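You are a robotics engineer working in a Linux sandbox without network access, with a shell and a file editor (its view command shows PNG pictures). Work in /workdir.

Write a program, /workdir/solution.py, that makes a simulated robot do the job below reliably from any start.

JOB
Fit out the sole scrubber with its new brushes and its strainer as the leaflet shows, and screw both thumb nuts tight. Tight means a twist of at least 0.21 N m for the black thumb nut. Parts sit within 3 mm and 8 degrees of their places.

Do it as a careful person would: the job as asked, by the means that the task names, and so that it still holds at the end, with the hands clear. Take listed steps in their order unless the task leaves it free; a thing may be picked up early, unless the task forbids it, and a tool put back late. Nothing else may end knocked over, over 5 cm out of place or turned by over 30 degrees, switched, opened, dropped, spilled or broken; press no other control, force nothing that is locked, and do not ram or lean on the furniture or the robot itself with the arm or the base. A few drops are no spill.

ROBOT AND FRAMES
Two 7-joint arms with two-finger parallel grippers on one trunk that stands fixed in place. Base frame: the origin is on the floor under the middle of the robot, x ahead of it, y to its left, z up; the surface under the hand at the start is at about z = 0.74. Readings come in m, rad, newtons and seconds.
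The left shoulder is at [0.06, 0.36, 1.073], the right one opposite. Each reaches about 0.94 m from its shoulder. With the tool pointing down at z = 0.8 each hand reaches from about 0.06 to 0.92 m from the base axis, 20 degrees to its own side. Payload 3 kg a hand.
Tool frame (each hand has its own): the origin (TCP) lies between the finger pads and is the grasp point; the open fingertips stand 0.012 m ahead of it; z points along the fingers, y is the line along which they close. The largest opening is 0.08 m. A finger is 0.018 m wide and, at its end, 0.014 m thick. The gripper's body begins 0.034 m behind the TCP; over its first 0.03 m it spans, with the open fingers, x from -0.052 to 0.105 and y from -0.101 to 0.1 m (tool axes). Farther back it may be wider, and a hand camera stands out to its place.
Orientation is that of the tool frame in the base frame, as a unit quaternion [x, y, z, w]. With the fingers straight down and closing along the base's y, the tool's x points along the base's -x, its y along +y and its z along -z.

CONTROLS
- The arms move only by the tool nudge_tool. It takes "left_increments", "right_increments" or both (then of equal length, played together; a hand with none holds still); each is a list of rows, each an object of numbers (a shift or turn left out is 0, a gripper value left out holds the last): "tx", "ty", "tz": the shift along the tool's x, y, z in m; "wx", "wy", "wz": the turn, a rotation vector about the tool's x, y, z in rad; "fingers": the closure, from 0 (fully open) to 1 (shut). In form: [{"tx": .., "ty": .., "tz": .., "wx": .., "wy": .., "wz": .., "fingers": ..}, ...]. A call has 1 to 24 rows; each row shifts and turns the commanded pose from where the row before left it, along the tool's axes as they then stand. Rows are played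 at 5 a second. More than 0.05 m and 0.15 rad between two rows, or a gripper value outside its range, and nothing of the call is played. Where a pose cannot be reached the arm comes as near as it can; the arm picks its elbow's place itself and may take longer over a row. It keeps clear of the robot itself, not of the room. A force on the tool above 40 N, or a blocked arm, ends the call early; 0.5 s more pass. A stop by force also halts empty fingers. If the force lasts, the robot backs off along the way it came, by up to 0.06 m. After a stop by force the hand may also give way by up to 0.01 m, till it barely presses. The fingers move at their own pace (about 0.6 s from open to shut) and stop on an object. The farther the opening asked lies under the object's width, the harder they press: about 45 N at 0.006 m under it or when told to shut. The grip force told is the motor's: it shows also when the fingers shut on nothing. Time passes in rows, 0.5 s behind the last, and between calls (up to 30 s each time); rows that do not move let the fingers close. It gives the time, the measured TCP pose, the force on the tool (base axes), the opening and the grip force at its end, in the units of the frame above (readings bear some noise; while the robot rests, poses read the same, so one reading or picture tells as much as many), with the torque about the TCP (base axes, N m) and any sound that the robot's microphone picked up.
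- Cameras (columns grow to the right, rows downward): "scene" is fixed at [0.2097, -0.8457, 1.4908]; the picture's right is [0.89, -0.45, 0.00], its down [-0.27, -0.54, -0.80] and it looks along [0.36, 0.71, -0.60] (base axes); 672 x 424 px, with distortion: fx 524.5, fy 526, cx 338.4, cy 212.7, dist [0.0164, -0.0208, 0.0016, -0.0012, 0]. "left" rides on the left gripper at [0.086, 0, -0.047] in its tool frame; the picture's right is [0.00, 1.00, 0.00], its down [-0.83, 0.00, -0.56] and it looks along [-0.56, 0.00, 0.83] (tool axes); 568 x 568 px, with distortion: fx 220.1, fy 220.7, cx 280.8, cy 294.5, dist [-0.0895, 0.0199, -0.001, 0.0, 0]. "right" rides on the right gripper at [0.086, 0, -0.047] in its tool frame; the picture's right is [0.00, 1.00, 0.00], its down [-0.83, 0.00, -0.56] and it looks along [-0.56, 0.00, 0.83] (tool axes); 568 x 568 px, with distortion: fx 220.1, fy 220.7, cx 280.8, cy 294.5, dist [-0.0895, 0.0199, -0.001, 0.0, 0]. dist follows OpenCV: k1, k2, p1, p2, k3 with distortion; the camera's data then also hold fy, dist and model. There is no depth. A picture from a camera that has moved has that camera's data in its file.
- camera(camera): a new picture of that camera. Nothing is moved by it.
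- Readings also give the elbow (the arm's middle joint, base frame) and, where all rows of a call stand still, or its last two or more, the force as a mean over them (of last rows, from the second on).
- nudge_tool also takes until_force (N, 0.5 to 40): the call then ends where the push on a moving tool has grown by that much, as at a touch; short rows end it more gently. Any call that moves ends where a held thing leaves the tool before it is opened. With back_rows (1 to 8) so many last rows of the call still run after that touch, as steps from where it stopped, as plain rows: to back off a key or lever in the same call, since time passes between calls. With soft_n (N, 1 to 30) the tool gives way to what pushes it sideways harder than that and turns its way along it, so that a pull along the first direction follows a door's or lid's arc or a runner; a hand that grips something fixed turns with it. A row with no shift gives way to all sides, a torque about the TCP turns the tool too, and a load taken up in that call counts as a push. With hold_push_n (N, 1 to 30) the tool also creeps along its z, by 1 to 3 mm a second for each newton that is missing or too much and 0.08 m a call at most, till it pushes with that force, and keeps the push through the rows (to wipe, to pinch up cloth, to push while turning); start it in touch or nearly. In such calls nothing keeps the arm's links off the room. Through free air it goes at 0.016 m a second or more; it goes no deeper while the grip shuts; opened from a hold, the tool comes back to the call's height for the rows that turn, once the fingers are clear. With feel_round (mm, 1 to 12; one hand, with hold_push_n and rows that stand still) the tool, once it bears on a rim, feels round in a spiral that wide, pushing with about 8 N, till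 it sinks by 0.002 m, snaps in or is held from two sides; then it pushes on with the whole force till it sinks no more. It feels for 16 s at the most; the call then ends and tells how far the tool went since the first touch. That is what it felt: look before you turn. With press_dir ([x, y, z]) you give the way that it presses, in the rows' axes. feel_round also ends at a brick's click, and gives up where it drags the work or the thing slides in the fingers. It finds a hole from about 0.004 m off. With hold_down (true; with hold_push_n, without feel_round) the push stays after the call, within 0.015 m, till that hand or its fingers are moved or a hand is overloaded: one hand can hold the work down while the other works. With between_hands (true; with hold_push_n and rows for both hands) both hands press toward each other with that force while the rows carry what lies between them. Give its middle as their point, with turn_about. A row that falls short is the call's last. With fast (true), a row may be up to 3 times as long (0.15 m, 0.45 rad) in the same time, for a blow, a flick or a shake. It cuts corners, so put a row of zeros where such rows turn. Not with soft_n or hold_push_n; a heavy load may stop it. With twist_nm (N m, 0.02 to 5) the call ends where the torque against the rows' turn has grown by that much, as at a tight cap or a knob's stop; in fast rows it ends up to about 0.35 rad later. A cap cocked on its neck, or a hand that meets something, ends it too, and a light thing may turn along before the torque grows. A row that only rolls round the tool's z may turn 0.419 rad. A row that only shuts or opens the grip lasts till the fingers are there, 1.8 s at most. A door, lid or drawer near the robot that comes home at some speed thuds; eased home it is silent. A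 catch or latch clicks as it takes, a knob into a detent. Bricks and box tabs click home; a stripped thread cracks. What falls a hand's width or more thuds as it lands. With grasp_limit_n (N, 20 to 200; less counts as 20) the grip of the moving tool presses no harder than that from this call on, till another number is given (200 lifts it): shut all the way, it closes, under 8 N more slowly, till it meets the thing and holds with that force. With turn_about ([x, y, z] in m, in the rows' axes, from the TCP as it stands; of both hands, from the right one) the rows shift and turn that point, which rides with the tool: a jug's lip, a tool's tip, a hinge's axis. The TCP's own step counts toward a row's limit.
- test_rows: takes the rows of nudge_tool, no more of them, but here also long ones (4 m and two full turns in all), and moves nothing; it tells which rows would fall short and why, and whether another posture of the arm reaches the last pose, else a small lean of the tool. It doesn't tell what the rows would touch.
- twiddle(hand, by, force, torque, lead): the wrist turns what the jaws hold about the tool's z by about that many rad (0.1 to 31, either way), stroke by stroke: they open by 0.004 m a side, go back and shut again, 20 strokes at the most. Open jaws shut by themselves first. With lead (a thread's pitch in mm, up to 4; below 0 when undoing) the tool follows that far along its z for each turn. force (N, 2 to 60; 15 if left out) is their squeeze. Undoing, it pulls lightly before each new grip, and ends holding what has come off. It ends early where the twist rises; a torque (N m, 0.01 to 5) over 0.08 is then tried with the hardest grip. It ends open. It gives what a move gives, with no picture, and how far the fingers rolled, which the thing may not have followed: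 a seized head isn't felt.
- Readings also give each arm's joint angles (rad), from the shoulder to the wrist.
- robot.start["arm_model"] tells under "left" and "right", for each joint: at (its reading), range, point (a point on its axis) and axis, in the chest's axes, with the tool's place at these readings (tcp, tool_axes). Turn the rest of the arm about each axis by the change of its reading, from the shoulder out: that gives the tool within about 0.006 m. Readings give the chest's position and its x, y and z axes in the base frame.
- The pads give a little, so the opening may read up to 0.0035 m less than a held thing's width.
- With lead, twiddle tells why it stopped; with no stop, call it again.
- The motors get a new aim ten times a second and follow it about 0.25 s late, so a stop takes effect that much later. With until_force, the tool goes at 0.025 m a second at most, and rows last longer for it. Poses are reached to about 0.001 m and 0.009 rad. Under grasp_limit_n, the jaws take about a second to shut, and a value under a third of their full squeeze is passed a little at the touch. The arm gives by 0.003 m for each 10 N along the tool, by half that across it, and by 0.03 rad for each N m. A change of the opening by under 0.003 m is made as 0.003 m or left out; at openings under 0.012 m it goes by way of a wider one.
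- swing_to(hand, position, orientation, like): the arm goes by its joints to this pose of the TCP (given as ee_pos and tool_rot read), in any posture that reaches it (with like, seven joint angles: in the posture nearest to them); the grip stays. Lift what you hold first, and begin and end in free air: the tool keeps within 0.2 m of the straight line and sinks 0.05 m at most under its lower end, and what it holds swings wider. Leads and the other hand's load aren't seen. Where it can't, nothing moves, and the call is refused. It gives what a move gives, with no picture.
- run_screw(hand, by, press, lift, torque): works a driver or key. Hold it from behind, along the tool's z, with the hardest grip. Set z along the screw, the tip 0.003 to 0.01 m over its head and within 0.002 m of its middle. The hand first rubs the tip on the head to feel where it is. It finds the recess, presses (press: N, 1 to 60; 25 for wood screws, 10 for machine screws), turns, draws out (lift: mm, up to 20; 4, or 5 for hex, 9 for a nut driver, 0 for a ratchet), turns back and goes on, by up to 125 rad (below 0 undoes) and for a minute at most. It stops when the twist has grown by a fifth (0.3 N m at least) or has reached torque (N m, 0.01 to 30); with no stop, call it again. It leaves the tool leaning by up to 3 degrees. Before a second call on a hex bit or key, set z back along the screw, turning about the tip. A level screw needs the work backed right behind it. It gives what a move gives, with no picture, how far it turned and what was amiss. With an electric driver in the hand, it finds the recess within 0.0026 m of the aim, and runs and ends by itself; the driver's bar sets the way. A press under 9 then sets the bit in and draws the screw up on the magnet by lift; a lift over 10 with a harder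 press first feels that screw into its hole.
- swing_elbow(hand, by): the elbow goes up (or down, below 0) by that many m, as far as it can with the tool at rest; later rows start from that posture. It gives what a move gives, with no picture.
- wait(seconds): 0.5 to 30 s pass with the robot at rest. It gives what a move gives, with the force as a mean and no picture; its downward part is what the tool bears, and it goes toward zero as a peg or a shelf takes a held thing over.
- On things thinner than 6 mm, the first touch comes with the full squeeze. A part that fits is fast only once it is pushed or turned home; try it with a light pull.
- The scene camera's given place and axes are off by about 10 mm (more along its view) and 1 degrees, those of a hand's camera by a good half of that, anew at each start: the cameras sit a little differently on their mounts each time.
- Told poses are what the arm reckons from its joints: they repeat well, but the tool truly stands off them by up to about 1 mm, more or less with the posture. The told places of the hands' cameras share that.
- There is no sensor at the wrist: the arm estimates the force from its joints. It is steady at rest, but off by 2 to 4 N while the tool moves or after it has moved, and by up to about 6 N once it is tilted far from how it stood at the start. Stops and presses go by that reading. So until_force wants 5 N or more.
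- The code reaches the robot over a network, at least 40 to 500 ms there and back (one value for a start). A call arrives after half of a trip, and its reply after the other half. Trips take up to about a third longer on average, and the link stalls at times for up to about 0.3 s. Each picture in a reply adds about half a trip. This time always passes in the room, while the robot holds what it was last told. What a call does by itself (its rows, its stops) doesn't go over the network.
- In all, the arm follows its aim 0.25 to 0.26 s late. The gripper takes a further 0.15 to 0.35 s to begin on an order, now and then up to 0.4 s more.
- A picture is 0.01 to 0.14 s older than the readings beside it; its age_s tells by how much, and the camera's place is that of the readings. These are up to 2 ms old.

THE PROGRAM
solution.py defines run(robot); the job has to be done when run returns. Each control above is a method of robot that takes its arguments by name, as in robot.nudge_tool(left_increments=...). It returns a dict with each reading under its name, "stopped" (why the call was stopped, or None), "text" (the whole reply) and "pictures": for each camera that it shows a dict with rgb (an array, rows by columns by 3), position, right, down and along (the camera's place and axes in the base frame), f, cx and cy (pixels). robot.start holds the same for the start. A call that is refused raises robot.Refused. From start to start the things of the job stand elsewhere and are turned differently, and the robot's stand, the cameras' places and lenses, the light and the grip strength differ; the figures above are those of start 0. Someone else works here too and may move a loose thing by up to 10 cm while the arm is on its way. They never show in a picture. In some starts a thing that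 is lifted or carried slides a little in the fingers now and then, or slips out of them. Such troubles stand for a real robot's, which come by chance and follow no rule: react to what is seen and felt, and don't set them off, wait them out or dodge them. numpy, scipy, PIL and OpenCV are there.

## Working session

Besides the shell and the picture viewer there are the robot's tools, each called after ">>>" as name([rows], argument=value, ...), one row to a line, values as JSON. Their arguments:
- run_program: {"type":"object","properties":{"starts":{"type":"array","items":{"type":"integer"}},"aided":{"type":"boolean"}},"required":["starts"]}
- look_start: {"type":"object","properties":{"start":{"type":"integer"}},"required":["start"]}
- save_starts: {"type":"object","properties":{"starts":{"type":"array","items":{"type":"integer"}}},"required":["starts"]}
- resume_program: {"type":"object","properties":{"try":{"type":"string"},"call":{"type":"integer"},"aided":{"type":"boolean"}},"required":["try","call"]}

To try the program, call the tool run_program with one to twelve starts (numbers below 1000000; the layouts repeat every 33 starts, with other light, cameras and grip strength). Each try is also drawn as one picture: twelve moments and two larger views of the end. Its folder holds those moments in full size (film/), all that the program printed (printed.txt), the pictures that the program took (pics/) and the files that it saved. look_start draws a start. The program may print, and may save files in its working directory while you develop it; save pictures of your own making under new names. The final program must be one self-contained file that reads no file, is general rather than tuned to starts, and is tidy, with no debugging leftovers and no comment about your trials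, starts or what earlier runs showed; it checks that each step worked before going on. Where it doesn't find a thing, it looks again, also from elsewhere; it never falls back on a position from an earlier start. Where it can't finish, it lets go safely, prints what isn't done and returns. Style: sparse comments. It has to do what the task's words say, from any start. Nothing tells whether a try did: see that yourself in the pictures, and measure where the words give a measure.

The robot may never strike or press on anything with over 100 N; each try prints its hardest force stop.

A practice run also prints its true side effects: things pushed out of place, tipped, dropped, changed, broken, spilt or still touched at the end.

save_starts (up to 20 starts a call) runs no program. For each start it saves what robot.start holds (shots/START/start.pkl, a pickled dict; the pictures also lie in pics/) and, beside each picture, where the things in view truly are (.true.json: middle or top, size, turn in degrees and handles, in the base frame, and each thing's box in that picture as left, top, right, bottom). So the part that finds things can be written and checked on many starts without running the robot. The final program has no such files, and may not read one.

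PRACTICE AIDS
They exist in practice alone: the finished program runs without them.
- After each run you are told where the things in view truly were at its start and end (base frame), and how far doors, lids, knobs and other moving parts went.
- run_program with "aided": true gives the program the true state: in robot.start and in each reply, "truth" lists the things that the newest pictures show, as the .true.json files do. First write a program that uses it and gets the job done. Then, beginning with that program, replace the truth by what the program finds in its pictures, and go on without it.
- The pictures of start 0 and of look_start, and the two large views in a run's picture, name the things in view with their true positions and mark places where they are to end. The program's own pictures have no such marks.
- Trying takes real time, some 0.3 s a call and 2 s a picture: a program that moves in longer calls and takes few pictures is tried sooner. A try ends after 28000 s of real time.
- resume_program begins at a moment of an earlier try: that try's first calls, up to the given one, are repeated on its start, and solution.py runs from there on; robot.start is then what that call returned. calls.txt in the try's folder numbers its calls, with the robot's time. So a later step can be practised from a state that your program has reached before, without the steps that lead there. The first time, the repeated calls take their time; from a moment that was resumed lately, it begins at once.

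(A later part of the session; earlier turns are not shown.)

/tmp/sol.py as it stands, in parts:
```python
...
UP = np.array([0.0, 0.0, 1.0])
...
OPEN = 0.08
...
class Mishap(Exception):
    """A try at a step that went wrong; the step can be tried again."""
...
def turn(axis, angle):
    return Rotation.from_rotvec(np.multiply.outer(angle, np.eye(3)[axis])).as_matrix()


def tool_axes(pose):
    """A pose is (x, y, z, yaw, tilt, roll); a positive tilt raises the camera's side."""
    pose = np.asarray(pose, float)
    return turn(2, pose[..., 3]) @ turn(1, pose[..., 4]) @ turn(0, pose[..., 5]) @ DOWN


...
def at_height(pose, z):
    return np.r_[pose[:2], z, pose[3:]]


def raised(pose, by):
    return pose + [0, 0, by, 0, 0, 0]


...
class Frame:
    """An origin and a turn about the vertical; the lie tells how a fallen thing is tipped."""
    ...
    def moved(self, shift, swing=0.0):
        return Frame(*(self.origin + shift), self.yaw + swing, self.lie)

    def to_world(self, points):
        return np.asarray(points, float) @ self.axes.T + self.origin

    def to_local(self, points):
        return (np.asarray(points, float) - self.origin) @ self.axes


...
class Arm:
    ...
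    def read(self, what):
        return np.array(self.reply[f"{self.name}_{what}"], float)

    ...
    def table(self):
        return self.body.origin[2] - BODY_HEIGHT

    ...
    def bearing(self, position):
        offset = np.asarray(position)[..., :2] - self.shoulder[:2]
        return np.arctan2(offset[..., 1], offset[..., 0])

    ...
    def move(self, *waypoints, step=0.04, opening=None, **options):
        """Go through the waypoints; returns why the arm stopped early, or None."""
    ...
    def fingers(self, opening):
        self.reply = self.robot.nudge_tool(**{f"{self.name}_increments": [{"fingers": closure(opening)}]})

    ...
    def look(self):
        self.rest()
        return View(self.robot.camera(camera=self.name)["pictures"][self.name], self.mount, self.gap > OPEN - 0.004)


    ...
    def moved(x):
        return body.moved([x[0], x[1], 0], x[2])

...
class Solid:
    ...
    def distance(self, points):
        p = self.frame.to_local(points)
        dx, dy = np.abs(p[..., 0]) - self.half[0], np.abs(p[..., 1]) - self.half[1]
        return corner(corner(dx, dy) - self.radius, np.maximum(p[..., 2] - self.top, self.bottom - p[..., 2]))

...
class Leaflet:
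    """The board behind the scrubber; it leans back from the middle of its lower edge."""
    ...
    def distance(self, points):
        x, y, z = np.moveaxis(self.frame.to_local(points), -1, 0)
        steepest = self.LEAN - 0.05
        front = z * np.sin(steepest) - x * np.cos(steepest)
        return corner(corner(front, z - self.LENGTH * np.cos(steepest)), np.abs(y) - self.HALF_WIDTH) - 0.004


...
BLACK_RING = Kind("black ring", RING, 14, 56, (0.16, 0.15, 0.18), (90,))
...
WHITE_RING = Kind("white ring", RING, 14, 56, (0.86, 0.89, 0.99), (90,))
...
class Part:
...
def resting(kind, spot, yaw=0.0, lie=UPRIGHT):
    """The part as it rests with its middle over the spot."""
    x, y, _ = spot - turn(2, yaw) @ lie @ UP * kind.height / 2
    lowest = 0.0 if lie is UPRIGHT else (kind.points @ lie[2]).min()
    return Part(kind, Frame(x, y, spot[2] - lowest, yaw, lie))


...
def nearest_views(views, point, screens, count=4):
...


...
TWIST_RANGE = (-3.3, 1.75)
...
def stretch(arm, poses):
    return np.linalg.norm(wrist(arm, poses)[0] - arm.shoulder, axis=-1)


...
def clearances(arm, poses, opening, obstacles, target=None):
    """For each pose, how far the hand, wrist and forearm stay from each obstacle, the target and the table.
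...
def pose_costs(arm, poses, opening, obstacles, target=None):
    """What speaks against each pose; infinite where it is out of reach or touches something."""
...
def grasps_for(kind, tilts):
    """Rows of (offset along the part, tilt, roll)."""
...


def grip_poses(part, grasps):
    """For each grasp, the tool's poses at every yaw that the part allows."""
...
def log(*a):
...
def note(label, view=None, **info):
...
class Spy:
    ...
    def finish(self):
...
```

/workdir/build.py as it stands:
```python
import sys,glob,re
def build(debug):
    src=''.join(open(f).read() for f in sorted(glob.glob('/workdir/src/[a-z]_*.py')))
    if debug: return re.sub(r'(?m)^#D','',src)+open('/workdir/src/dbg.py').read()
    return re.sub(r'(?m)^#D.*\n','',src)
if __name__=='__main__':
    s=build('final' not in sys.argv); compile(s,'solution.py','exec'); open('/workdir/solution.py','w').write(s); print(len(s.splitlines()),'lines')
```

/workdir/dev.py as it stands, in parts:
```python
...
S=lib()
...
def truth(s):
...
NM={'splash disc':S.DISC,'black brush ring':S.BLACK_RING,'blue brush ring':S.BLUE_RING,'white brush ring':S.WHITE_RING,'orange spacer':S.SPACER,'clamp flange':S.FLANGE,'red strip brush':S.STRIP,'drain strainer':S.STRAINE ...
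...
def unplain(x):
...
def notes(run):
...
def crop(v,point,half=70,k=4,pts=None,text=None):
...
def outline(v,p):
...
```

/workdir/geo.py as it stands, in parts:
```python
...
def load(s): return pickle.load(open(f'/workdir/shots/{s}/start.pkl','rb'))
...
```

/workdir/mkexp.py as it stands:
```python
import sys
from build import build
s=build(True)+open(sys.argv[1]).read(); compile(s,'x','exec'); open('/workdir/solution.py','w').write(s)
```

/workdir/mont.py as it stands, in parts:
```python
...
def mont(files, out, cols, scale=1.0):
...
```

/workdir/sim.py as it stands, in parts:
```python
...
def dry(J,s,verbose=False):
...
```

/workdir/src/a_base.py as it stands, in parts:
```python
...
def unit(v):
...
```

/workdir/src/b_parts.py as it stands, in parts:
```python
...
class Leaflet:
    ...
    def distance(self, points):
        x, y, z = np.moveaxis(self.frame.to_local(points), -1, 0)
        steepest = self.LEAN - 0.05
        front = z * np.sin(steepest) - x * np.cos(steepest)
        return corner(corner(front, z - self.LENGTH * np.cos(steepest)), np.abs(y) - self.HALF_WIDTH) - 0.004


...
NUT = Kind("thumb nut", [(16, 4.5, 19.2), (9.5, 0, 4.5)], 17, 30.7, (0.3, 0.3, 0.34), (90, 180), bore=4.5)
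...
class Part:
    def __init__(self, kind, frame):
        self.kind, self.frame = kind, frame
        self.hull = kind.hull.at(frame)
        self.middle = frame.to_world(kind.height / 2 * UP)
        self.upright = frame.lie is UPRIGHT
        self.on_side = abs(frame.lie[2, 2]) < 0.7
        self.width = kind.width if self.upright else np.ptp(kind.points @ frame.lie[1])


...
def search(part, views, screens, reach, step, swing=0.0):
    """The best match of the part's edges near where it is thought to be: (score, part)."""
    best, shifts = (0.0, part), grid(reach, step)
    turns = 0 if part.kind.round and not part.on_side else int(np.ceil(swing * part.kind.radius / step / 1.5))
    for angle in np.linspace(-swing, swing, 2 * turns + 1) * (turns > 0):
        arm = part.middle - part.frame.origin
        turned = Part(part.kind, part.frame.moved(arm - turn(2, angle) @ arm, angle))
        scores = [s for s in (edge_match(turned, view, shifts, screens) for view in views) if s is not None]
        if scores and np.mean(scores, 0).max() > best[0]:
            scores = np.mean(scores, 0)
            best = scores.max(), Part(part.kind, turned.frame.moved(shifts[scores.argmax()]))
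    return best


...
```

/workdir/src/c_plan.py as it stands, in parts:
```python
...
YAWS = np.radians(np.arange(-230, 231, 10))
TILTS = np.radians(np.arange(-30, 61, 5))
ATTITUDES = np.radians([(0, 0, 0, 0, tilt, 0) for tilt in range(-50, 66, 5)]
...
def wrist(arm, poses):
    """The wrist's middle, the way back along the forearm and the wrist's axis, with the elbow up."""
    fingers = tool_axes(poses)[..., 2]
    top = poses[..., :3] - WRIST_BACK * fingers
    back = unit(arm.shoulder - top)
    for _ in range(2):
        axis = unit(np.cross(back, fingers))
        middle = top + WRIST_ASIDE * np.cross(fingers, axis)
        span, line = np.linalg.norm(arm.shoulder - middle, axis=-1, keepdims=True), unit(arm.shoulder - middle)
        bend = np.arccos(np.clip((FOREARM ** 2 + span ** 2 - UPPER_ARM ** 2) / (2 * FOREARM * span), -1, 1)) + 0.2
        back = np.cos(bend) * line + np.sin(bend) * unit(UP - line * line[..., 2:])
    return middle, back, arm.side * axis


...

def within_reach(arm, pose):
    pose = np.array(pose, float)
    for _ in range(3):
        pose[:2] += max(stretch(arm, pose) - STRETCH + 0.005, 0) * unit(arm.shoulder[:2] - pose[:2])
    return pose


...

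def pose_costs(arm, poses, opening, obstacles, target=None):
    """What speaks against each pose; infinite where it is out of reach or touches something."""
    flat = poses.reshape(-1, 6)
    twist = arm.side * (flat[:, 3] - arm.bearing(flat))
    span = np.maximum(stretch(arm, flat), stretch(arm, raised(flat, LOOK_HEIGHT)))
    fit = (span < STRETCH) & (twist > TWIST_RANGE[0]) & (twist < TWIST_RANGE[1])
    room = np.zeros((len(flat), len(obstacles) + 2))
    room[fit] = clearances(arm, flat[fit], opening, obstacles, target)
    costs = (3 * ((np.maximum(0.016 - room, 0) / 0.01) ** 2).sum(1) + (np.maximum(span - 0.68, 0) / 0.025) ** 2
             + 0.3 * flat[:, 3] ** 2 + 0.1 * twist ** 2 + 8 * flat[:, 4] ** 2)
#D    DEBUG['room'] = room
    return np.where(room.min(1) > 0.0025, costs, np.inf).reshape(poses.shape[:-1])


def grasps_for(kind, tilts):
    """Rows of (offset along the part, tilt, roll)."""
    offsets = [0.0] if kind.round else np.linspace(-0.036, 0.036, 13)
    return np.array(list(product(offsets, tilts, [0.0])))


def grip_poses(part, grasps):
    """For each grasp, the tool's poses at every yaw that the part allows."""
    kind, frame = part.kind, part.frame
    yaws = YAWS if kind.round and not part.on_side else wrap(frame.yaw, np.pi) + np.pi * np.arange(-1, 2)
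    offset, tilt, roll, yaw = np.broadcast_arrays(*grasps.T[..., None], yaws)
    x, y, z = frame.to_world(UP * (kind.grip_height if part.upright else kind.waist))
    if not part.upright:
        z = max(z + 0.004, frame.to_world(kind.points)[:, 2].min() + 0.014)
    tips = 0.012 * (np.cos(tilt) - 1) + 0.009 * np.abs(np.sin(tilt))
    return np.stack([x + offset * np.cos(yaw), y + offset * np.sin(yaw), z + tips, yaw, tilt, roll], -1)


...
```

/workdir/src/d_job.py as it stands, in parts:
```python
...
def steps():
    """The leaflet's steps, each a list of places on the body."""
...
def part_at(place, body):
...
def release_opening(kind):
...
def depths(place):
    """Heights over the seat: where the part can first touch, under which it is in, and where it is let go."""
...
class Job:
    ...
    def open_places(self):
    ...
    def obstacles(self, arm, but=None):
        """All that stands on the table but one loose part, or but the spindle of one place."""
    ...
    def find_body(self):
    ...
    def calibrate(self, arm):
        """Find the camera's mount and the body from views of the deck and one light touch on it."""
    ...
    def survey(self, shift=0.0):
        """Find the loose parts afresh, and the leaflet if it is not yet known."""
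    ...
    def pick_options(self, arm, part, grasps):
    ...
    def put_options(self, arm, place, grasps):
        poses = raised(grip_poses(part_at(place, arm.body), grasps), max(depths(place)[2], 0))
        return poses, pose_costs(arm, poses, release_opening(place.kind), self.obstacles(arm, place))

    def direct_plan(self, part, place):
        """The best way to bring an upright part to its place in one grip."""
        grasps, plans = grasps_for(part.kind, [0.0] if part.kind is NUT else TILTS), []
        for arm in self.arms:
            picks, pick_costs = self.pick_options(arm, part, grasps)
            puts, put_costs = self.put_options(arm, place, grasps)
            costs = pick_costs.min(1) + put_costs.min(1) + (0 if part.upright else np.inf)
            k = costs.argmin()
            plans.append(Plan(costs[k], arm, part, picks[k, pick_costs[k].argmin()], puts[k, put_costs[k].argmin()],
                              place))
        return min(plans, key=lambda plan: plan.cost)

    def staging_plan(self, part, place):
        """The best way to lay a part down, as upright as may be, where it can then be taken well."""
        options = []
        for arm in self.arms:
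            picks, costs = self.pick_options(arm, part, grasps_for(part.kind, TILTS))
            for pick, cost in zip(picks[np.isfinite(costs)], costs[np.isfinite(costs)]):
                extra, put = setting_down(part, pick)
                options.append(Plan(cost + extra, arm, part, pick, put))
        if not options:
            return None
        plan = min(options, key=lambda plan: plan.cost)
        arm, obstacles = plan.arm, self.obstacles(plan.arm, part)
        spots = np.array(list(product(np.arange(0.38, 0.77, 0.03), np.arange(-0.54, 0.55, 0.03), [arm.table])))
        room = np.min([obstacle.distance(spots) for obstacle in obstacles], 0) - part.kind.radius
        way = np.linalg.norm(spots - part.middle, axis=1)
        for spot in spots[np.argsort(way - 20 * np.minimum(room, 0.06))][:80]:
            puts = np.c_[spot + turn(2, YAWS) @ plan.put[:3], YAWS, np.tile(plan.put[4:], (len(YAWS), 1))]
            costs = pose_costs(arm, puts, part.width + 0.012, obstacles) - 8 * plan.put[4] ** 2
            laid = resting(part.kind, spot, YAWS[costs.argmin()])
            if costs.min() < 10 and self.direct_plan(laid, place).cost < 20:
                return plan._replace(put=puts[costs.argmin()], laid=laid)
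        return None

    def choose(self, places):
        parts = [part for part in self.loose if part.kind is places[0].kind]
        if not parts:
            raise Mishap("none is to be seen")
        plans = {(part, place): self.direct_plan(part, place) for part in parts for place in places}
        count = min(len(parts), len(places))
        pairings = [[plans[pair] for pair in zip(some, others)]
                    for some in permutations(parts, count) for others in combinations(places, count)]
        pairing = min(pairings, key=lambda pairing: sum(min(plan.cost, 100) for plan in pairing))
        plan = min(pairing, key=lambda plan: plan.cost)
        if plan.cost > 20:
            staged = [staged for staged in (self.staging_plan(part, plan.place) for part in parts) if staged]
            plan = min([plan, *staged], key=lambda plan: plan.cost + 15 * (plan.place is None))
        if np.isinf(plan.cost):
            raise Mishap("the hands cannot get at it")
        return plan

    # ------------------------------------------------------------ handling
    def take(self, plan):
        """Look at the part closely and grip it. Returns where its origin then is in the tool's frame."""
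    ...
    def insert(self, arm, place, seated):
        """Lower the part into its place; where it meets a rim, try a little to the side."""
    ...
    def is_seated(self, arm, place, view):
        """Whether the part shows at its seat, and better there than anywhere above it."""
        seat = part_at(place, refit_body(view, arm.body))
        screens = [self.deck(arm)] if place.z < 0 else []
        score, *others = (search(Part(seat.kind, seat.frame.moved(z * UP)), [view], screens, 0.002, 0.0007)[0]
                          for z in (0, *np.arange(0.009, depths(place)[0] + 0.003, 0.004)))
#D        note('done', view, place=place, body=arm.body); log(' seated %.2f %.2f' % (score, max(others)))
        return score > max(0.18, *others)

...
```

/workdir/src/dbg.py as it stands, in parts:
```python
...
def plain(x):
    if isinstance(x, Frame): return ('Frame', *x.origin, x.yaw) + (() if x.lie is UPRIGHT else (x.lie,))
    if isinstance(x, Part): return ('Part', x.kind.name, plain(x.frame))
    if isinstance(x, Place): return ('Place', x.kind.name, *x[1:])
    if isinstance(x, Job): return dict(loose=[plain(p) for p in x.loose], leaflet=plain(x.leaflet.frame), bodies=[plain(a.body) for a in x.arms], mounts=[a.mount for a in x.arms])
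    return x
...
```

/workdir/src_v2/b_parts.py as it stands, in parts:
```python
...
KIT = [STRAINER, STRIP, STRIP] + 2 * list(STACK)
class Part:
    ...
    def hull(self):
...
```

View /workdir/runs/016_start1/film.png

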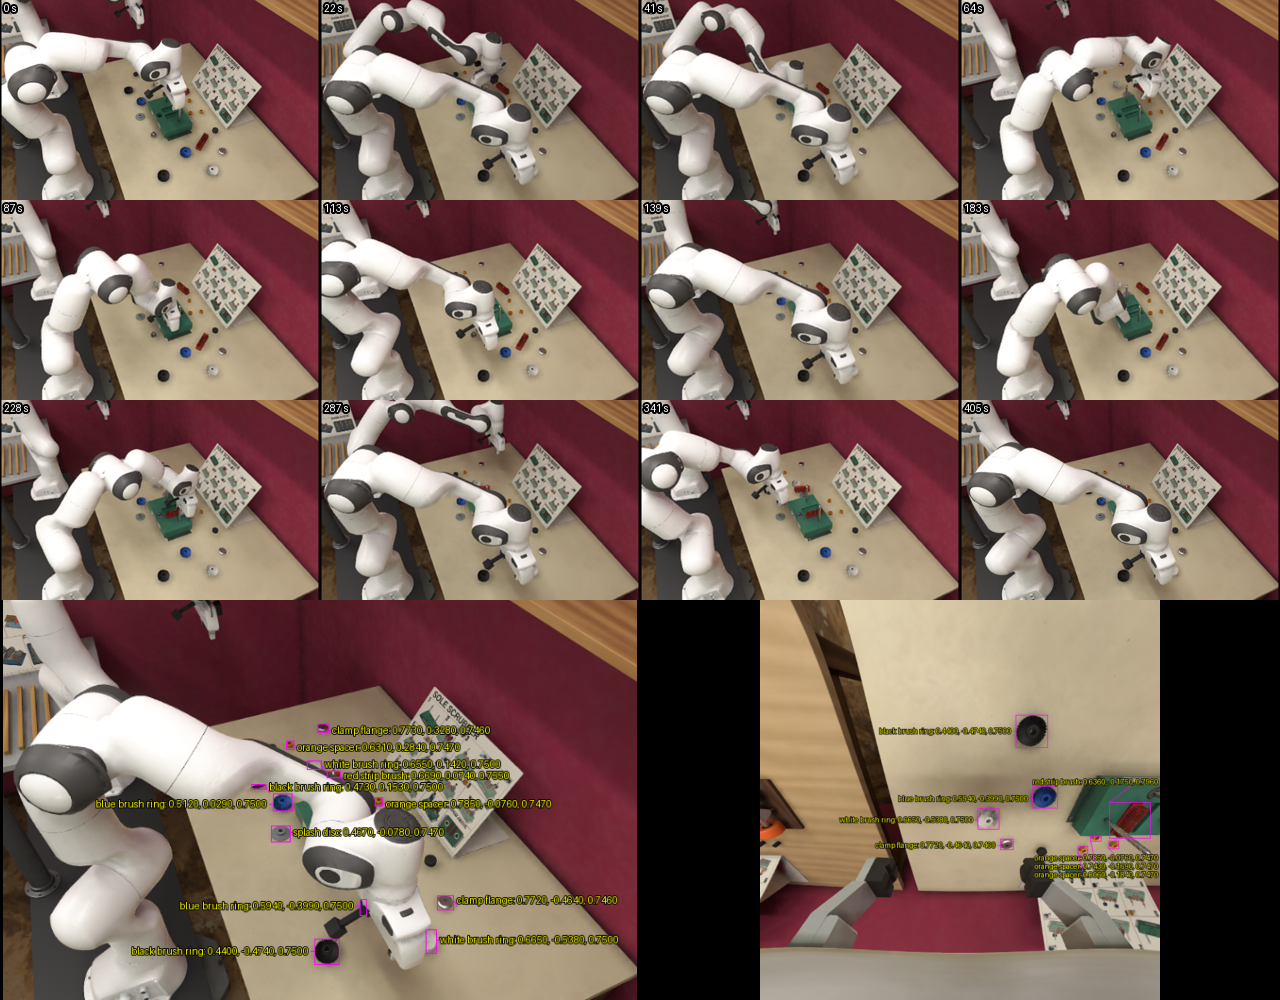

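```bash
cd /workdir && python - <<'E'
import re
p='src/d_job.py'; s=open(p).read()
s=s.replace('''        poses = raised(grip_poses(part_at(place, arm.body), grasps), max(depths(place)[2], 0))
        return poses, pose_costs(arm, poses, release_opening(place.kind), self.obstacles(arm, place))''','''        poses = raised(grip_poses(part_at(place, arm.body), grasps), depths(place)[2])
        deck, *others = self.obstacles(arm, place)
        return poses, pose_costs(arm, poses, release_opening(place.kind), others, deck)''')
open(p,'w').write(s)
E
cat > t11.py <<'E'
# pick feasibility of nominal / moved / fallen parts on all layouts
from dev import *
import types,time
from itertools import product
LAY=pickle.load(open('lay.pkl','rb'))
def job(s):
    J=S.Job(types.SimpleNamespace(start=pickle.load(open(f'shots/{s}/start.pkl','rb'))))
    body=S.Frame(*LAY[s][0],0)
    for a in J.arms:a.body=body
    J.loose=[S.Part(NM[t['name']] if t['name'] in NM else S.NUT,S.Frame(*t['centre'][:2],0.74,np.radians(t['yaw']-90))) for t in truth(s)]
    J.leaflet=S.Leaflet(S.Frame(*(LAY[s][1]+np.array([0.008,0,0,0]))))
    return J
def free(J,part,but):
    pts=part.frame.to_world(part.kind.points)
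    return min(o.distance(pts).min() for o in J.obstacles(J.arms[0],but))>0.001 and pts[:,0].min()>0.32
def cases(s,rng,n,fall):
    J=job(s)
    for places in S.steps():
        for place in places:
            ps=[p for p in J.loose if p.kind is place.kind]
            if ps:
                p=ps[rng.integers(len(ps))]
                for k in range(n):
                    for _ in range(20):
                        a=rng.uniform(0,6.28); r=rng.uniform(0.02,0.1) if not fall else abs(rng.normal(0,0.07))
                        lie=([S.UPRIGHT]+p.kind.falls)[rng.integers(len(p.kind.falls)+1)] if fall else S.UPRIGHT
                        q=S.resting(p.kind,p.frame.origin+[r*np.cos(a),r*np.sin(a),0],rng.uniform(0,6.28) if fall else p.frame.yaw,lie)
                        if free(J,q,p): break
                    else: continue
                    J.loose.remove(p); J.loose.append(q); yield J,q,place; J.loose.remove(q); J.loose.append(p)
                J.loose.remove(p)
            J.fitted.append(place)
def feasible(J,q,G,alone=False):
    keep=J.loose
    if alone: J.loose=[q]
    r=any(np.isfinite(J.pick_options(a,q,G)[1]).any() for a in J.arms)
    J.loose=keep; return r
if __name__=='__main__':
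  for fall in(0,1):
    rng=np.random.default_rng(fall); C=np.zeros(5,int); bad=[]
    for s in range(33):
        for J,q,place in cases(s,rng,1,fall):
            C[0]+=1
            G=S.grasps_for(q.kind,S.TILTS)
            if feasible(J,q,G): continue
            C[1]+=1
            if feasible(J,q,G,True): continue
            C[2]+=1
            G2=np.concatenate([G+[0,0,np.radians(r)] for r in(-15,-8,8,15)])
            if feasible(J,q,G2,True): continue
            C[3]+=1
            b=J.arms[0].body.to_local(q.middle)
            bad.append('%d %s%s w%.2f,%.2f b%.2f,%.2f leaf%.0f'%(s,q.kind.name,'' if q.upright else '*',*q.middle[:2],*b[:2],J.leaflet.distance(q.middle)*1000))
    print(fall,C); print('; '.join(bad))
E
time python t11.py
```

```text
0 [528  14  14   9   0]
12 white ring w0.97,-0.25 b0.35,-0.40 leaf177; 14 red strip brush w0.82,0.04 b0.20,-0.11 leaf43; 17 black ring w0.95,0.38 b0.34,0.28 leaf76; 20 red strip brush w0.89,-0.10 b0.22,-0.05 leaf41; 20 blue ring w0.87,0.00 b0.20,0.05 leaf65; 27 black ring w0.94,-0.13 b0.32,-0.18 leaf69; 30 red strip brush w0.79,0.12 b0.18,0.07 leaf49; 31 spacer w0.94,-0.13 b0.33,-0.18 leaf18; 32 white ring w0.95,-0.26 b0.33,-0.36 leaf136
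1 [528  26  26  12   0]
0 black ring w1.09,-0.32 b0.42,-0.32 leaf79; 7 white ring* w0.94,0.26 b0.32,0.31 leaf75; 9 clamp flange* w0.95,-0.42 b0.34,-0.37 leaf86; 12 white ring w0.94,-0.18 b0.32,-0.33 leaf101; 15 spacer* w0.78,0.01 b0.16,-0.04 leaf76; 19 spacer* w0.85,0.05 b0.23,0.00 leaf21; 20 blue ring* w0.88,0.07 b0.21,0.12 leaf67; 21 spacer w0.99,-0.26 b0.37,-0.21 leaf41; 22 spacer* w0.72,-0.03 b0.11,0.02 leaf114; 24 spacer* w0.72,0.07 b0.11,-0.08 leaf141; 27 black ring* w0.94,-0.19 b0.33,-0.24 leaf129; 30 spacer w1.06,0.49 b0.45,0.44 leaf269
real	0m29.518s
user	0m23.684s
sys	0m5.983s
```

```bash
cd /workdir && cat > t12.py <<'E'
# nominal hard picks: best clearance for several grasp sets
from t11 import *
def best(J,q,G,yaws=None):
    out=(-1,)
    keep=S.YAWS
    if yaws is not None: S.YAWS=yaws
    for a in J.arms:
        P=S.grip_poses(q,G).reshape(-1,6); tw=a.side*(P[:,3]-a.bearing(P))
        P=P[(S.stretch(a,P)<S.STRETCH)&(tw>S.TWIST_RANGE[0])&(tw<S.TWIST_RANGE[1])]
        if len(P):
            R=S.clearances(a,P,q.width+0.012,J.obstacles(a,q),q.hull); i=R.min(1).argmax()
            out=max(out,(R[i].min(),a.name[0],*np.degrees(P[i,3:]),R[i].argmin()-R.shape[1]))
    S.YAWS=keep
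    return '%.1f %s y%.0f t%.0f r%.0f o%d'%(out[0]*1000,*out[1:]) if len(out)>1 else 'reach'
if __name__=='__main__':
  for s in range(33):
    J=job(s)
    for places in S.steps():
        ps=[p for p in J.loose if p.kind is places[0].kind]
        for q in ps:
            G=S.grasps_for(q.kind,S.TILTS)
            c=min(J.pick_options(a,q,G)[1].min() for a in J.arms)
            if c>12 and q.kind is not S.SPACER or c>30:
                print(s,q.kind.name,q.frame.origin[:2],'c%.0f'%c,best(J,q,G),'|',best(J,q,G,np.radians(np.arange(-230,231,3))),'|',*[best(J,q,np.concatenate([G+[0,0,np.radians(r*k)] for k in(-1,-.5,0,.5,1)]))+' |' for r in(8,15,25)])
        for p in ps[:2]: J.loose.remove(p)
        J.fitted+=places
E
time python t12.py
```

```text
9 clamp flange [ 0.924 -0.41 ] cinf -1.6 r y20 t-30 r0 o-1 | -1.6 r y19 t-30 r0 o-1 | -1.6 r y20 t-30 r0 o-1 | 3.4 r y40 t-25 r-15 o-1 | 4.3 r y40 t-25 r-12 o-1 |
18 white ring [0.769 0.011] cinf 2.4 r y150 t5 r0 o-20 | 2.8 r y148 t5 r0 o-23 | 8.0 l y-210 t0 r8 o-3 | 12.8 l y-210 t10 r15 o-21 | 12.9 l y-210 t10 r12 o-21 |
20 blue ring [0.847 0.032] cinf -5.8 l y-190 t35 r0 o-21 | -4.4 l y-191 t35 r0 o-21 | -2.8 l y-50 t-30 r-8 o-1 | -1.9 l y-160 t30 r15 o-21 | 1.0 l y-210 t35 r25 o-1 |
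21 red strip brush [0.809 0.132] cinf -5.1 l y-96 t10 r0 o-3 | -5.1 l y-96 t10 r0 o-3 | 5.3 l y-96 t0 r8 o-3 | 15.2 l y84 t-10 r-15 o-3 | 11.6 l y-96 t0 r25 o-13 |
24 red strip brush [0.815 0.073] cinf -4.1 l y-80 t-20 r0 o-3 | -4.1 l y-80 t-20 r0 o-3 | 5.4 l y-80 t-10 r8 o-23 | 5.5 l y-80 t-10 r7 o-3 | 6.5 r y100 t-30 r-25 o-23 |
real	0m31.991s
user	0m26.532s
sys	0m5.640s
```

```bash
cd /workdir && cat >> dev.py <<'E'
import types
def job_of(n,s,fitted=0):
    J=S.Job(types.SimpleNamespace(start=pickle.load(open(f'shots/{s%33}/start.pkl','rb')))); d=n['job']
    for a,b,m in zip(J.arms,d['bodies'],d['mounts']): a.body=unplain(b); a.mount=m
    J.loose=[unplain(p) for p in d['loose']]; J.leaflet=S.Leaflet(unplain(d['leaflet']))
    J.fitted=[unplain(p) for p in d['fitted']] if 'fitted' in d else J.open_places[:fitted]
    return J
E
sed -i "s/mounts=\[a.mount for a in x.arms\])/mounts=[a.mount for a in x.arms], fitted=[plain(p) for p in x.fitted])/" src/dbg.py
cat > /tmp/q.py <<'E'
import sys; sys.path.insert(0,'/workdir')
from t12 import *
NN=notes('016_start1'); n=[n for n in NN if n['label']=='survey'][-1]
J=job_of(n,1,2); q=[p for p in J.loose if p.kind is S.STRIP][0]
print(q.middle,np.degrees(q.frame.yaw),q.width)
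G=S.grasps_for(q.kind,S.TILTS); print(best(J,q,G)); 
for a in J.arms: print(J.pick_options(a,q,G)[1].min())
print([(p.kind.name,round(float(p.hull.distance(q.middle)),3)) for p in J.loose if p.hull.distance(q.middle)<0.1])
sv=[m for m in NN if m['label']=='sv'][-12:]
vs=S.nearest_views([m.v for m in sv],q.middle,[],3)
mont([crop(v,q.middle,70,3,outline(v,q)) for v in vs],'v/a.png',3)
J=job(9); q=[p for p in J.loose if p.kind is S.FLANGE and p.middle[0]>0.9][0]; a=J.arms[1]; J.loose=[q]
P=S.grip_poses(q,np.array([[0,np.radians(t),0] for t in(25,30,35,40,50)]))[:,[39,41]].reshape(-1,6)
print(np.c_[np.degrees(P[:,3:5]),S.stretch(a,P),S.stretch(a,S.raised(P,0.1)),S.clearances(a,P,0.05,J.obstacles(a,q),q.hull)*1000])
E
cat mont.py; python /tmp/q.py
```

```text
import sys, cv2, numpy as np
def mont(files, out, cols, scale=1.0):
    ims=[cv2.imread(f) if isinstance(f,str) else f for f in files]
    ims=[cv2.resize(i,None,fx=scale,fy=scale,interpolation=cv2.INTER_CUBIC if scale>1 else cv2.INTER_AREA) for i in ims]
    h=max(i.shape[0] for i in ims); w=max(i.shape[1] for i in ims)
    rows=(len(ims)+cols-1)//cols
    M=np.zeros((rows*h,cols*w,3),np.uint8)
    for k,i in enumerate(ims):
        M[k//cols*h:k//cols*h+i.shape[0],k%cols*w:k%cols*w+i.shape[1]]=i
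    cv2.imwrite(out,M)
if __name__=='__main__':
    mont(sys.argv[4:],sys.argv[1],int(sys.argv[2]),float(sys.argv[3]))
[0.669 0.076 0.754] 162.9759274431603 0.034816879091111474
0.5 r y163 t25 r0 o-18
inf
inf
[('red strip brush', -0.015), ('splash disc', 0.019), ('white ring', 0.041)]
[[ 160.      25.       0.721    0.705 1000.    1000.    1000.     138.075  -35.569   29.261   40.23 ]
 [ 180.      25.       0.718    0.702 1000.    1000.    1000.     152.074  -27.18    29.261   40.23 ]
 [ 160.      30.       0.713    0.695 1000.    1000.    1000.     144.18   -36.692   27.685   37.763]
 [ 180.      30.       0.71     0.691 1000.    1000.    1000.     148.735  -24.028   27.685   37.763]
 [ 160.      35.       0.708    0.688 1000.    1000.    1000.     155.803  -37.731   26.009   34.93 ]
 [ 180.      35.       0.703    0.682 1000.    1000.    1000.     143.495  -21.159   26.009   34.93 ]
 [ 160.      40.       0.709    0.687 1000.    1000.    1000.     183.659  -38.679   24.256   31.75 ]
 [ 180.      40.       0.7      0.676 1000.    1000.    1000.     135.121  -18.594   24.256   31.75 ]
 [ 160.      50.       0.731    0.711 1000.    1000.    1000.     202.171  -40.273   20.674   24.454]
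 [ 180.      50.       0.768    0.756 1000.    1000.    1000.     216.716  -14.452   20.674   24.454]]
```

View /workdir/v/a.png

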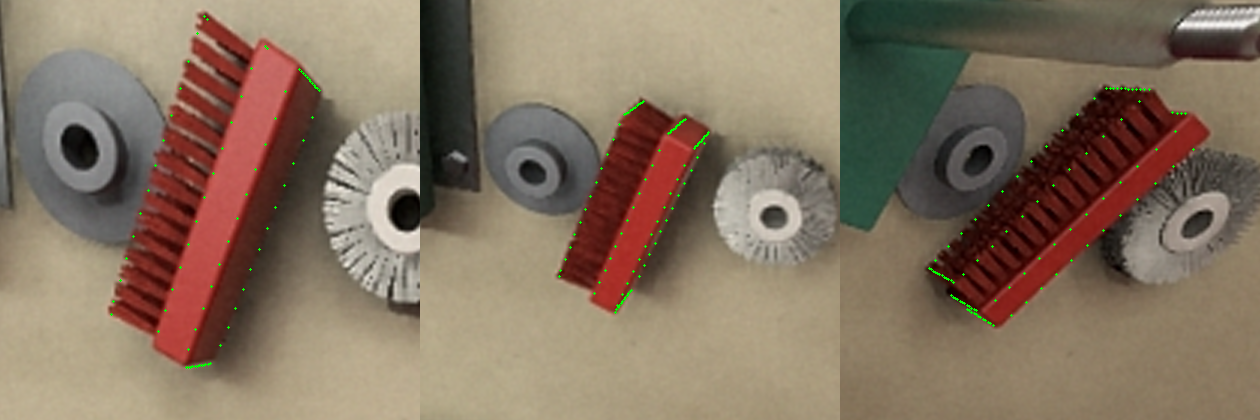

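```bash
cd /workdir && python - <<'E'
def sub(p,a,b):
    s=open(p).read(); assert s.count(a)==1,(p,a,s.count(a)); open(p,'w').write(s.replace(a,b))
c='src/c_plan.py'; d='src/d_job.py'; b='src/b_parts.py'
sub(b,"np.abs(y) - self.HALF_WIDTH) - 0.004","np.abs(y) - self.HALF_WIDTH) - 0.002")
sub(c,'''def grasps_for(kind, tilts):
    """Rows of (offset along the part, tilt, roll)."""
    offsets = [0.0] if kind.round else np.linspace(-0.036, 0.036, 13)
    return np.array(list(product(offsets, tilts, [0.0])))
''','''def exact_grasps(kind):
    """Rows of (offset along the part, tilt, roll) that hold a part well enough to fit it."""
    offsets = [0.0] if kind.round else np.linspace(-0.036, 0.036, 13)
    return np.array(list(product(offsets, [0.0] if kind is NUT else TILTS, [0.0])))


def rough_grasps(part):
    """Rows as above that will do for moving a part on the table."""
    offsets = np.linspace(-0.25, 0.25, 3) * part.kind.radius if part.kind.round else np.linspace(-0.036, 0.036, 7)
    return np.array(list(product(offsets, TILTS, [0.0] if part.any_yaw else np.linspace(-0.28, 0.28, 5))))
''')
sub(c,"yaws = YAWS if kind.round and not part.on_side else","yaws = YAWS if part.any_yaw else")
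sub(c,'''    tips = 0.012 * (np.cos(tilt) - 1) + 0.009 * np.abs(np.sin(tilt))
''','''    z = np.maximum(z, part.lowest + 0.0135 + (part.width / 2 + 0.02) * np.abs(np.sin(roll)))
    tips = 0.012 * (np.cos(tilt) - 1) + 0.009 * np.abs(np.sin(tilt))
''')
sub(c,'''    x, y, z = frame.to_world(UP * (kind.grip_height if part.upright else kind.waist))
    if not part.upright:
        z = max(z + 0.004, frame.to_world(kind.points)[:, 2].min() + 0.014)
''','''    x, y, z = frame.to_world(kind.grip_height * UP) if part.upright else frame.to_world(kind.waist * UP) + 0.004 * UP
''')
sub(b,'''        self.width = kind.width if self.upright else np.ptp(kind.points @ frame.lie[1])
''','''        self.any_yaw = kind.round and not self.on_side
        self.width = kind.width if self.upright else np.ptp(kind.points @ frame.lie[1])
        self.lowest = frame.origin[2] + (0.0 if self.upright else (kind.points @ frame.lie[2]).min())
''')
sub(b,"turns = 0 if part.kind.round and not part.on_side else","turns = 0 if part.any_yaw else")
sub(c,'''    return np.where(room.min(1) > 0.0025, costs, np.inf)''','''    return np.where(room.min(1) > 0.0015, costs, np.inf)''')
sub(c,'''    costs = (3 * ((np.maximum(0.016 - room, 0) / 0.01) ** 2).sum(1) + (np.maximum(span - 0.68, 0) / 0.025) ** 2
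             + 0.3 * flat[:, 3] ** 2 + 0.1 * twist ** 2 + 8 * flat[:, 4] ** 2)
''','''    costs = (3 * excess(0.016 - room, 0.01).sum(1) + excess(0.005 - room, 0.001).sum(1) + excess(span - 0.68, 0.025)
             + excess(0.2 - wrist_bend(arm, flat), 0.1)
             + 0.3 * flat[:, 3] ** 2 + 0.1 * twist ** 2 + 8 * flat[:, 4] ** 2 + 60 * flat[:, 5] ** 2)
''')
sub(c,'''def within_reach(arm, pose):''','''def wrist_bend(arm, poses):
    """How far the fingers turn in from the forearm's line; near zero the wrist's place is anyone's guess."""
    aside = turn(2, arm.bearing(poses))[..., 1]
    return (np.cross(tool_axes(poses)[..., 2], wrist(arm, poses)[1]) * aside).sum(-1)


def within_reach(arm, pose):''')
sub(c,'''def pose_costs(''','''def excess(value, scale):
    return (np.maximum(value, 0) / scale) ** 2


def pose_costs(''')
sub(d,"grasps, plans = grasps_for(part.kind, [0.0] if part.kind is NUT else TILTS), []","grasps, plans = exact_grasps(part.kind), []")
sub(d,'''    def staging_plan(self, part, place):
        """The best way to lay a part down, as upright as may be, where it can then be taken well."""
        options = []
        for arm in self.arms:
            picks, costs = self.pick_options(arm, part, grasps_for(part.kind, TILTS))
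            for pick, cost in zip(picks[np.isfinite(costs)], costs[np.isfinite(costs)]):
''','''    def staging_plan(self, part):
        """The best way to lay a part down, as upright as may be, where it can then be taken well."""
        options, grasps = [], rough_grasps(part)
        place = next(place for place in self.open_places if place.kind is part.kind)
        for arm in self.arms:
            picks, costs = self.pick_options(arm, part, grasps)
            costs += 2 * (grasps[:, :1] / (0.25 * part.kind.radius if part.kind.round else 0.03)) ** 2
            for pick, cost in zip(picks[np.isfinite(costs)], costs[np.isfinite(costs)]):
''')
sub(d,'''            staged = [staged for staged in (self.staging_plan(part, plan.place) for part in parts) if staged]
            plan = min([plan, *staged], key=lambda plan: plan.cost + 15 * (plan.place is None))
        if np.isinf(plan.cost):
            raise Mishap("the hands cannot get at it")
        return plan
''','''            plan = min([plan, *filter(None, map(self.staging_plan, parts))],
                       key=lambda plan: plan.cost + 15 * (plan.place is None))
        if np.isinf(plan.cost):
            plan = self.clearing_plan(plan.part)
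        return plan

    def clearing_plan(self, part):
        """A way to move a neighbour that may be what keeps the hands from the part."""
        def distance(other):
            return other.hull.distance(part.middle)

        near = [other for other in self.loose if other is not part and distance(other) < 0.06 + part.kind.radius]
        for plan in filter(None, map(self.staging_plan, sorted(near, key=distance))):
            return plan
        raise Mishap("the hands cannot get at it")
''')
sub(d,'''        score, *others = (search(Part(seat.kind, seat.frame.moved(z * UP)), [view], screens, 0.002, 0.0007)[0]
                          for z in (0, *np.arange(0.009, depths(place)[0] + 0.003, 0.004)))
''','''        above = [] if place.z < 0 else np.arange(0.009, depths(place)[0] + 0.003, 0.004)
        score, *others = (search(Part(seat.kind, seat.frame.moved(z * UP)), [view], screens, 0.002, 0.0007)[0]
                          for z in (0, *above))
''')
sub(d,"log(' seated %.2f %.2f' % (score, max(others)))","log(' seated %.2f %.2f' % (score, max([0, *others])))")
sub(d,"return score > max(0.18, *others)","return score > max([0.18, *others])")
E
cat > t13.py <<'E'
# dry run of the whole plan on all true layouts
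from t11 import *
from sim import dry
for s in (map(int,sys.argv[1:]) if sys.argv[1:] else range(33)):
    J=job(s); have=[p.kind for p in J.loose]
    for k in set(S.KIT):
        for i in range(S.KIT.count(k)-have.count(k)):
            J.loose.append(S.resting(k,np.array([0.42+0.08*i,0.6 if k is S.NUT else -0.62,0.74])))
    dry(J,s)
E
python - <<'E'
import sys; sys.path.insert(0,'/workdir')
from t11 import *
J=job(0); a=J.arms[0]
print(S.wrist_bend(a,np.array([[0.45,0.3,0.76,0,0,0],[0.45,0.3,0.76,0,-0.35,0],[0.8,0.3,0.76,0,0,0],[0.9,0.3,0.76,3.14,0.6,0],[0.55,0.0,0.76,0,0,0],[0.38,0.3,0.76,0,0,0]])))
E
time python t13.py
```

```text
[ 0.109 -0.02   0.749  0.189  0.487  0.298]
0 t6/1 
1 t8/1 STAGE thumb nut l c0 y10 t5 r0
2 t5/1 STAGE red strip brush r c1 y53 t0 r0; STAGE thumb nut l c0 y10 t5 r0
3 t4/1 red strip brush l c19 y-33 t5 r0
4 t5/1 
5 t5/1 
6 t5/1 STAGE thumb nut l c0 y10 t5 r0
7 t5/1 
8 t5/1 
9 t5/1 FAIL clamp flange [array([ 0.924, -0.41 ])]
10 t5/1 spacer r c19 y200 t40 r0
11 t5/1 
12 t4/1 
13 t4/1 red strip brush l c19 y-70 t-20 r0
14 t4/1 red strip brush r c20 y-67 t5 r0
15 t5/1 
16 t4/1 
17 t4/1 
18 t5/1 white ring r c20 y150 t5 r0
19 t5/1 STAGE red strip brush l c0 y-53 t-5 r0
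20 t5/1 FAIL blue ring [array([0.847, 0.032])]; STAGE thumb nut l c0 y10 t5 r0
21 t4/1 STAGE red strip brush l c5 y-96 t5 r8
22 t4/1 
23 t4/1 
24 t4/1 STAGE red strip brush l c8 y-80 t-15 r8
25 t4/1 
26 t4/1 
27 t5/1 
28 t4/1 
29 t4/1 
30 t4/1 
31 t4/1 spacer r c16 y200 t40 r0
32 t5/1 STAGE red strip brush l c4 y80 t10 r-8
real	2m34.391s
user	2m31.433s
sys	0m3.119s
```

```bash
cd /workdir && cat > ed.py <<'E'
c='src/c_plan.py'; d='src/d_job.py'; b='src/b_parts.py'; a='src/a_base.py'
def sub(p,x,y):
    s=open(p).read(); assert s.count(x)==1,(p,x,s.count(x)); open(p,'w').write(s.replace(x,y))
E
python - <<'E'
from ed import *
sub(c,'''    back = unit(arm.shoulder - top)
    for _ in range(2):
        axis = unit(np.cross(back, fingers))
''','''    back, aside = unit(arm.shoulder - top), turn(2, arm.bearing(poses))[..., 1]
    for _ in range(2):
        axis = np.cross(fingers, back)
        axis = -unit(axis + aside * np.maximum(0.1 - (axis * aside).sum(-1, keepdims=True), 0))
''')
sub(c,'''def wrist_bend(arm, poses):
    """How far the fingers turn in from the forearm's line; near zero the wrist's place is anyone's guess."""
    aside = turn(2, arm.bearing(poses))[..., 1]
    return (np.cross(tool_axes(poses)[..., 2], wrist(arm, poses)[1]) * aside).sum(-1)


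''','')
sub(c,'''             + excess(0.2 - wrist_bend(arm, flat), 0.1)
''','')
E
cat > /tmp/q.py <<'E'
import sys; sys.path.insert(0,'/workdir')
from t12 import *
J=job(0); a=J.arms[0]
P=np.array([[0.45,0.3,0.76,0,0,0],[0.45,0.3,0.76,0,-0.35,0],[0.8,0.3,0.76,0,0,0],[0.9,0.3,0.76,3.14,0.6,0],[0.9,0.3,0.76,3.14,0.9,0],[0.55,0.0,0.76,0,0,0],[0.38,0.3,0.76,0,0,0]])
print(S.wrist(a,P)[0]-P[:,:3],S.stretch(a,P))
for s,k,x in((9,S.FLANGE,0.9),(20,S.BLUE_RING,0.84)):
    J=job(s); q=[p for p in J.loose if p.kind is k and p.middle[0]>x][0]; J.loose=[q]
    G=S.rough_grasps(q); print(s,best(J,q,G),'|',best(J,q,G,np.radians(np.arange(-230,231,3))))
    G=np.array(list(product(np.unique(G[:,0]),np.radians(np.arange(-35,60,1.)),[0])));print(best(J,q,G,np.radians(np.arange(-230,231,3))))
    print(J.leaflet.frame.origin,J.leaflet.frame.yaw,J.arms[0].body.origin)
E
python /tmp/q.py
```

```text
[[-0.087  0.013  0.207]
 [-0.138  0.046  0.17 ]
 [-0.088  0.007  0.207]
 [-0.187  0.025  0.123]
 [-0.209  0.043  0.069]
 [-0.071  0.052  0.207]
 [-0.086  0.016  0.207]] [0.324 0.29  0.663 0.681 0.676 0.531 0.26 ]
9 -1.6 r y20 t-30 r0 o-1 | -1.0 r y184 t55 r0 o-3
4.2 r y19 t-26 r0 o-3
[ 0.87  -0.124  0.74 ] 0.019999999999999997 [ 0.615 -0.05   0.79 ]
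20 0.8 l y-200 t40 r0 o-5 | 0.8 l y-200 t40 r0 o-5
3.8 r y199 t37 r0 o-5
[ 0.935 -0.051  0.74 ] -0.08000000000000002 [ 0.665 -0.05   0.79 ]
```

```bash
cd /workdir && python - <<'E'
from ed import *
sub(c,"TILTS = np.radians(np.arange(-30, 61, 5))","TILTS = np.radians(np.arange(-30, 61, 2.5))")
sub(c,"[0.0] if kind is NUT else TILTS, [0.0]","[0.0] if kind is NUT else TILTS[::2], [0.0]")
sub(d,'''            for pick, cost in zip(picks[np.isfinite(costs)], costs[np.isfinite(costs)]):
''','''            good = np.isfinite(costs) & (costs <= np.sort(costs, 1)[:, 2:3])
            for pick, cost in zip(picks[good], costs[good]):
''')
E
python t13.py 1 9 20
cat > /tmp/e1.py <<'E'

def run(robot):
    robot = Spy(robot); job = Job(robot)
    rng = np.random.default_rng(int(robot.start['left_ee_pos'][0] * 1e4))
    try:
        job.find_body()
        for arm in job.arms: job.calibrate(arm)
        job.survey()
        for part in sorted(job.loose, key=lambda p: p.middle[1]):
            if part.kind in (BLACK_RING, WHITE_RING) and rng.random() < 0.6: continue
            place = next(p for p in job.open_places if p.kind is part.kind)
            plan = job.direct_plan(part, place); arm = plan.arm
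            if plan.cost > 30: continue
            try:
                job.take(plan)
                arm.move(raised(arm.pose, 0.03), step=0.015)
                arm.move(at_height(arm.pose, arm.table + rng.uniform(0.17, 0.22)))
                arm.fingers(arm.gap + 0.004); arm.fingers(OPEN)
                note('dropped', arm.look(), part=part)
            except Mishap as m:
                log(' MISHAP', m); arm.move(raised(arm.pose, 0.1))
        job.upset = set(KIT)
        job.survey()
        job.survey(0.03)
    except Exception:
        import traceback; print(traceback.format_exc()[-600:])
    robot.finish()
E
python mkexp.py /tmp/e1.py
```

```text
1 t7/1 STAGE thumb nut l c0 y10 t0 r0
9 t5/1 STAGE clamp flange r c18 y20 t-28 r0
20 t5/1 FAIL blue ring [array([0.847, 0.032])]; STAGE thumb nut l c0 y10 t0 r0
```

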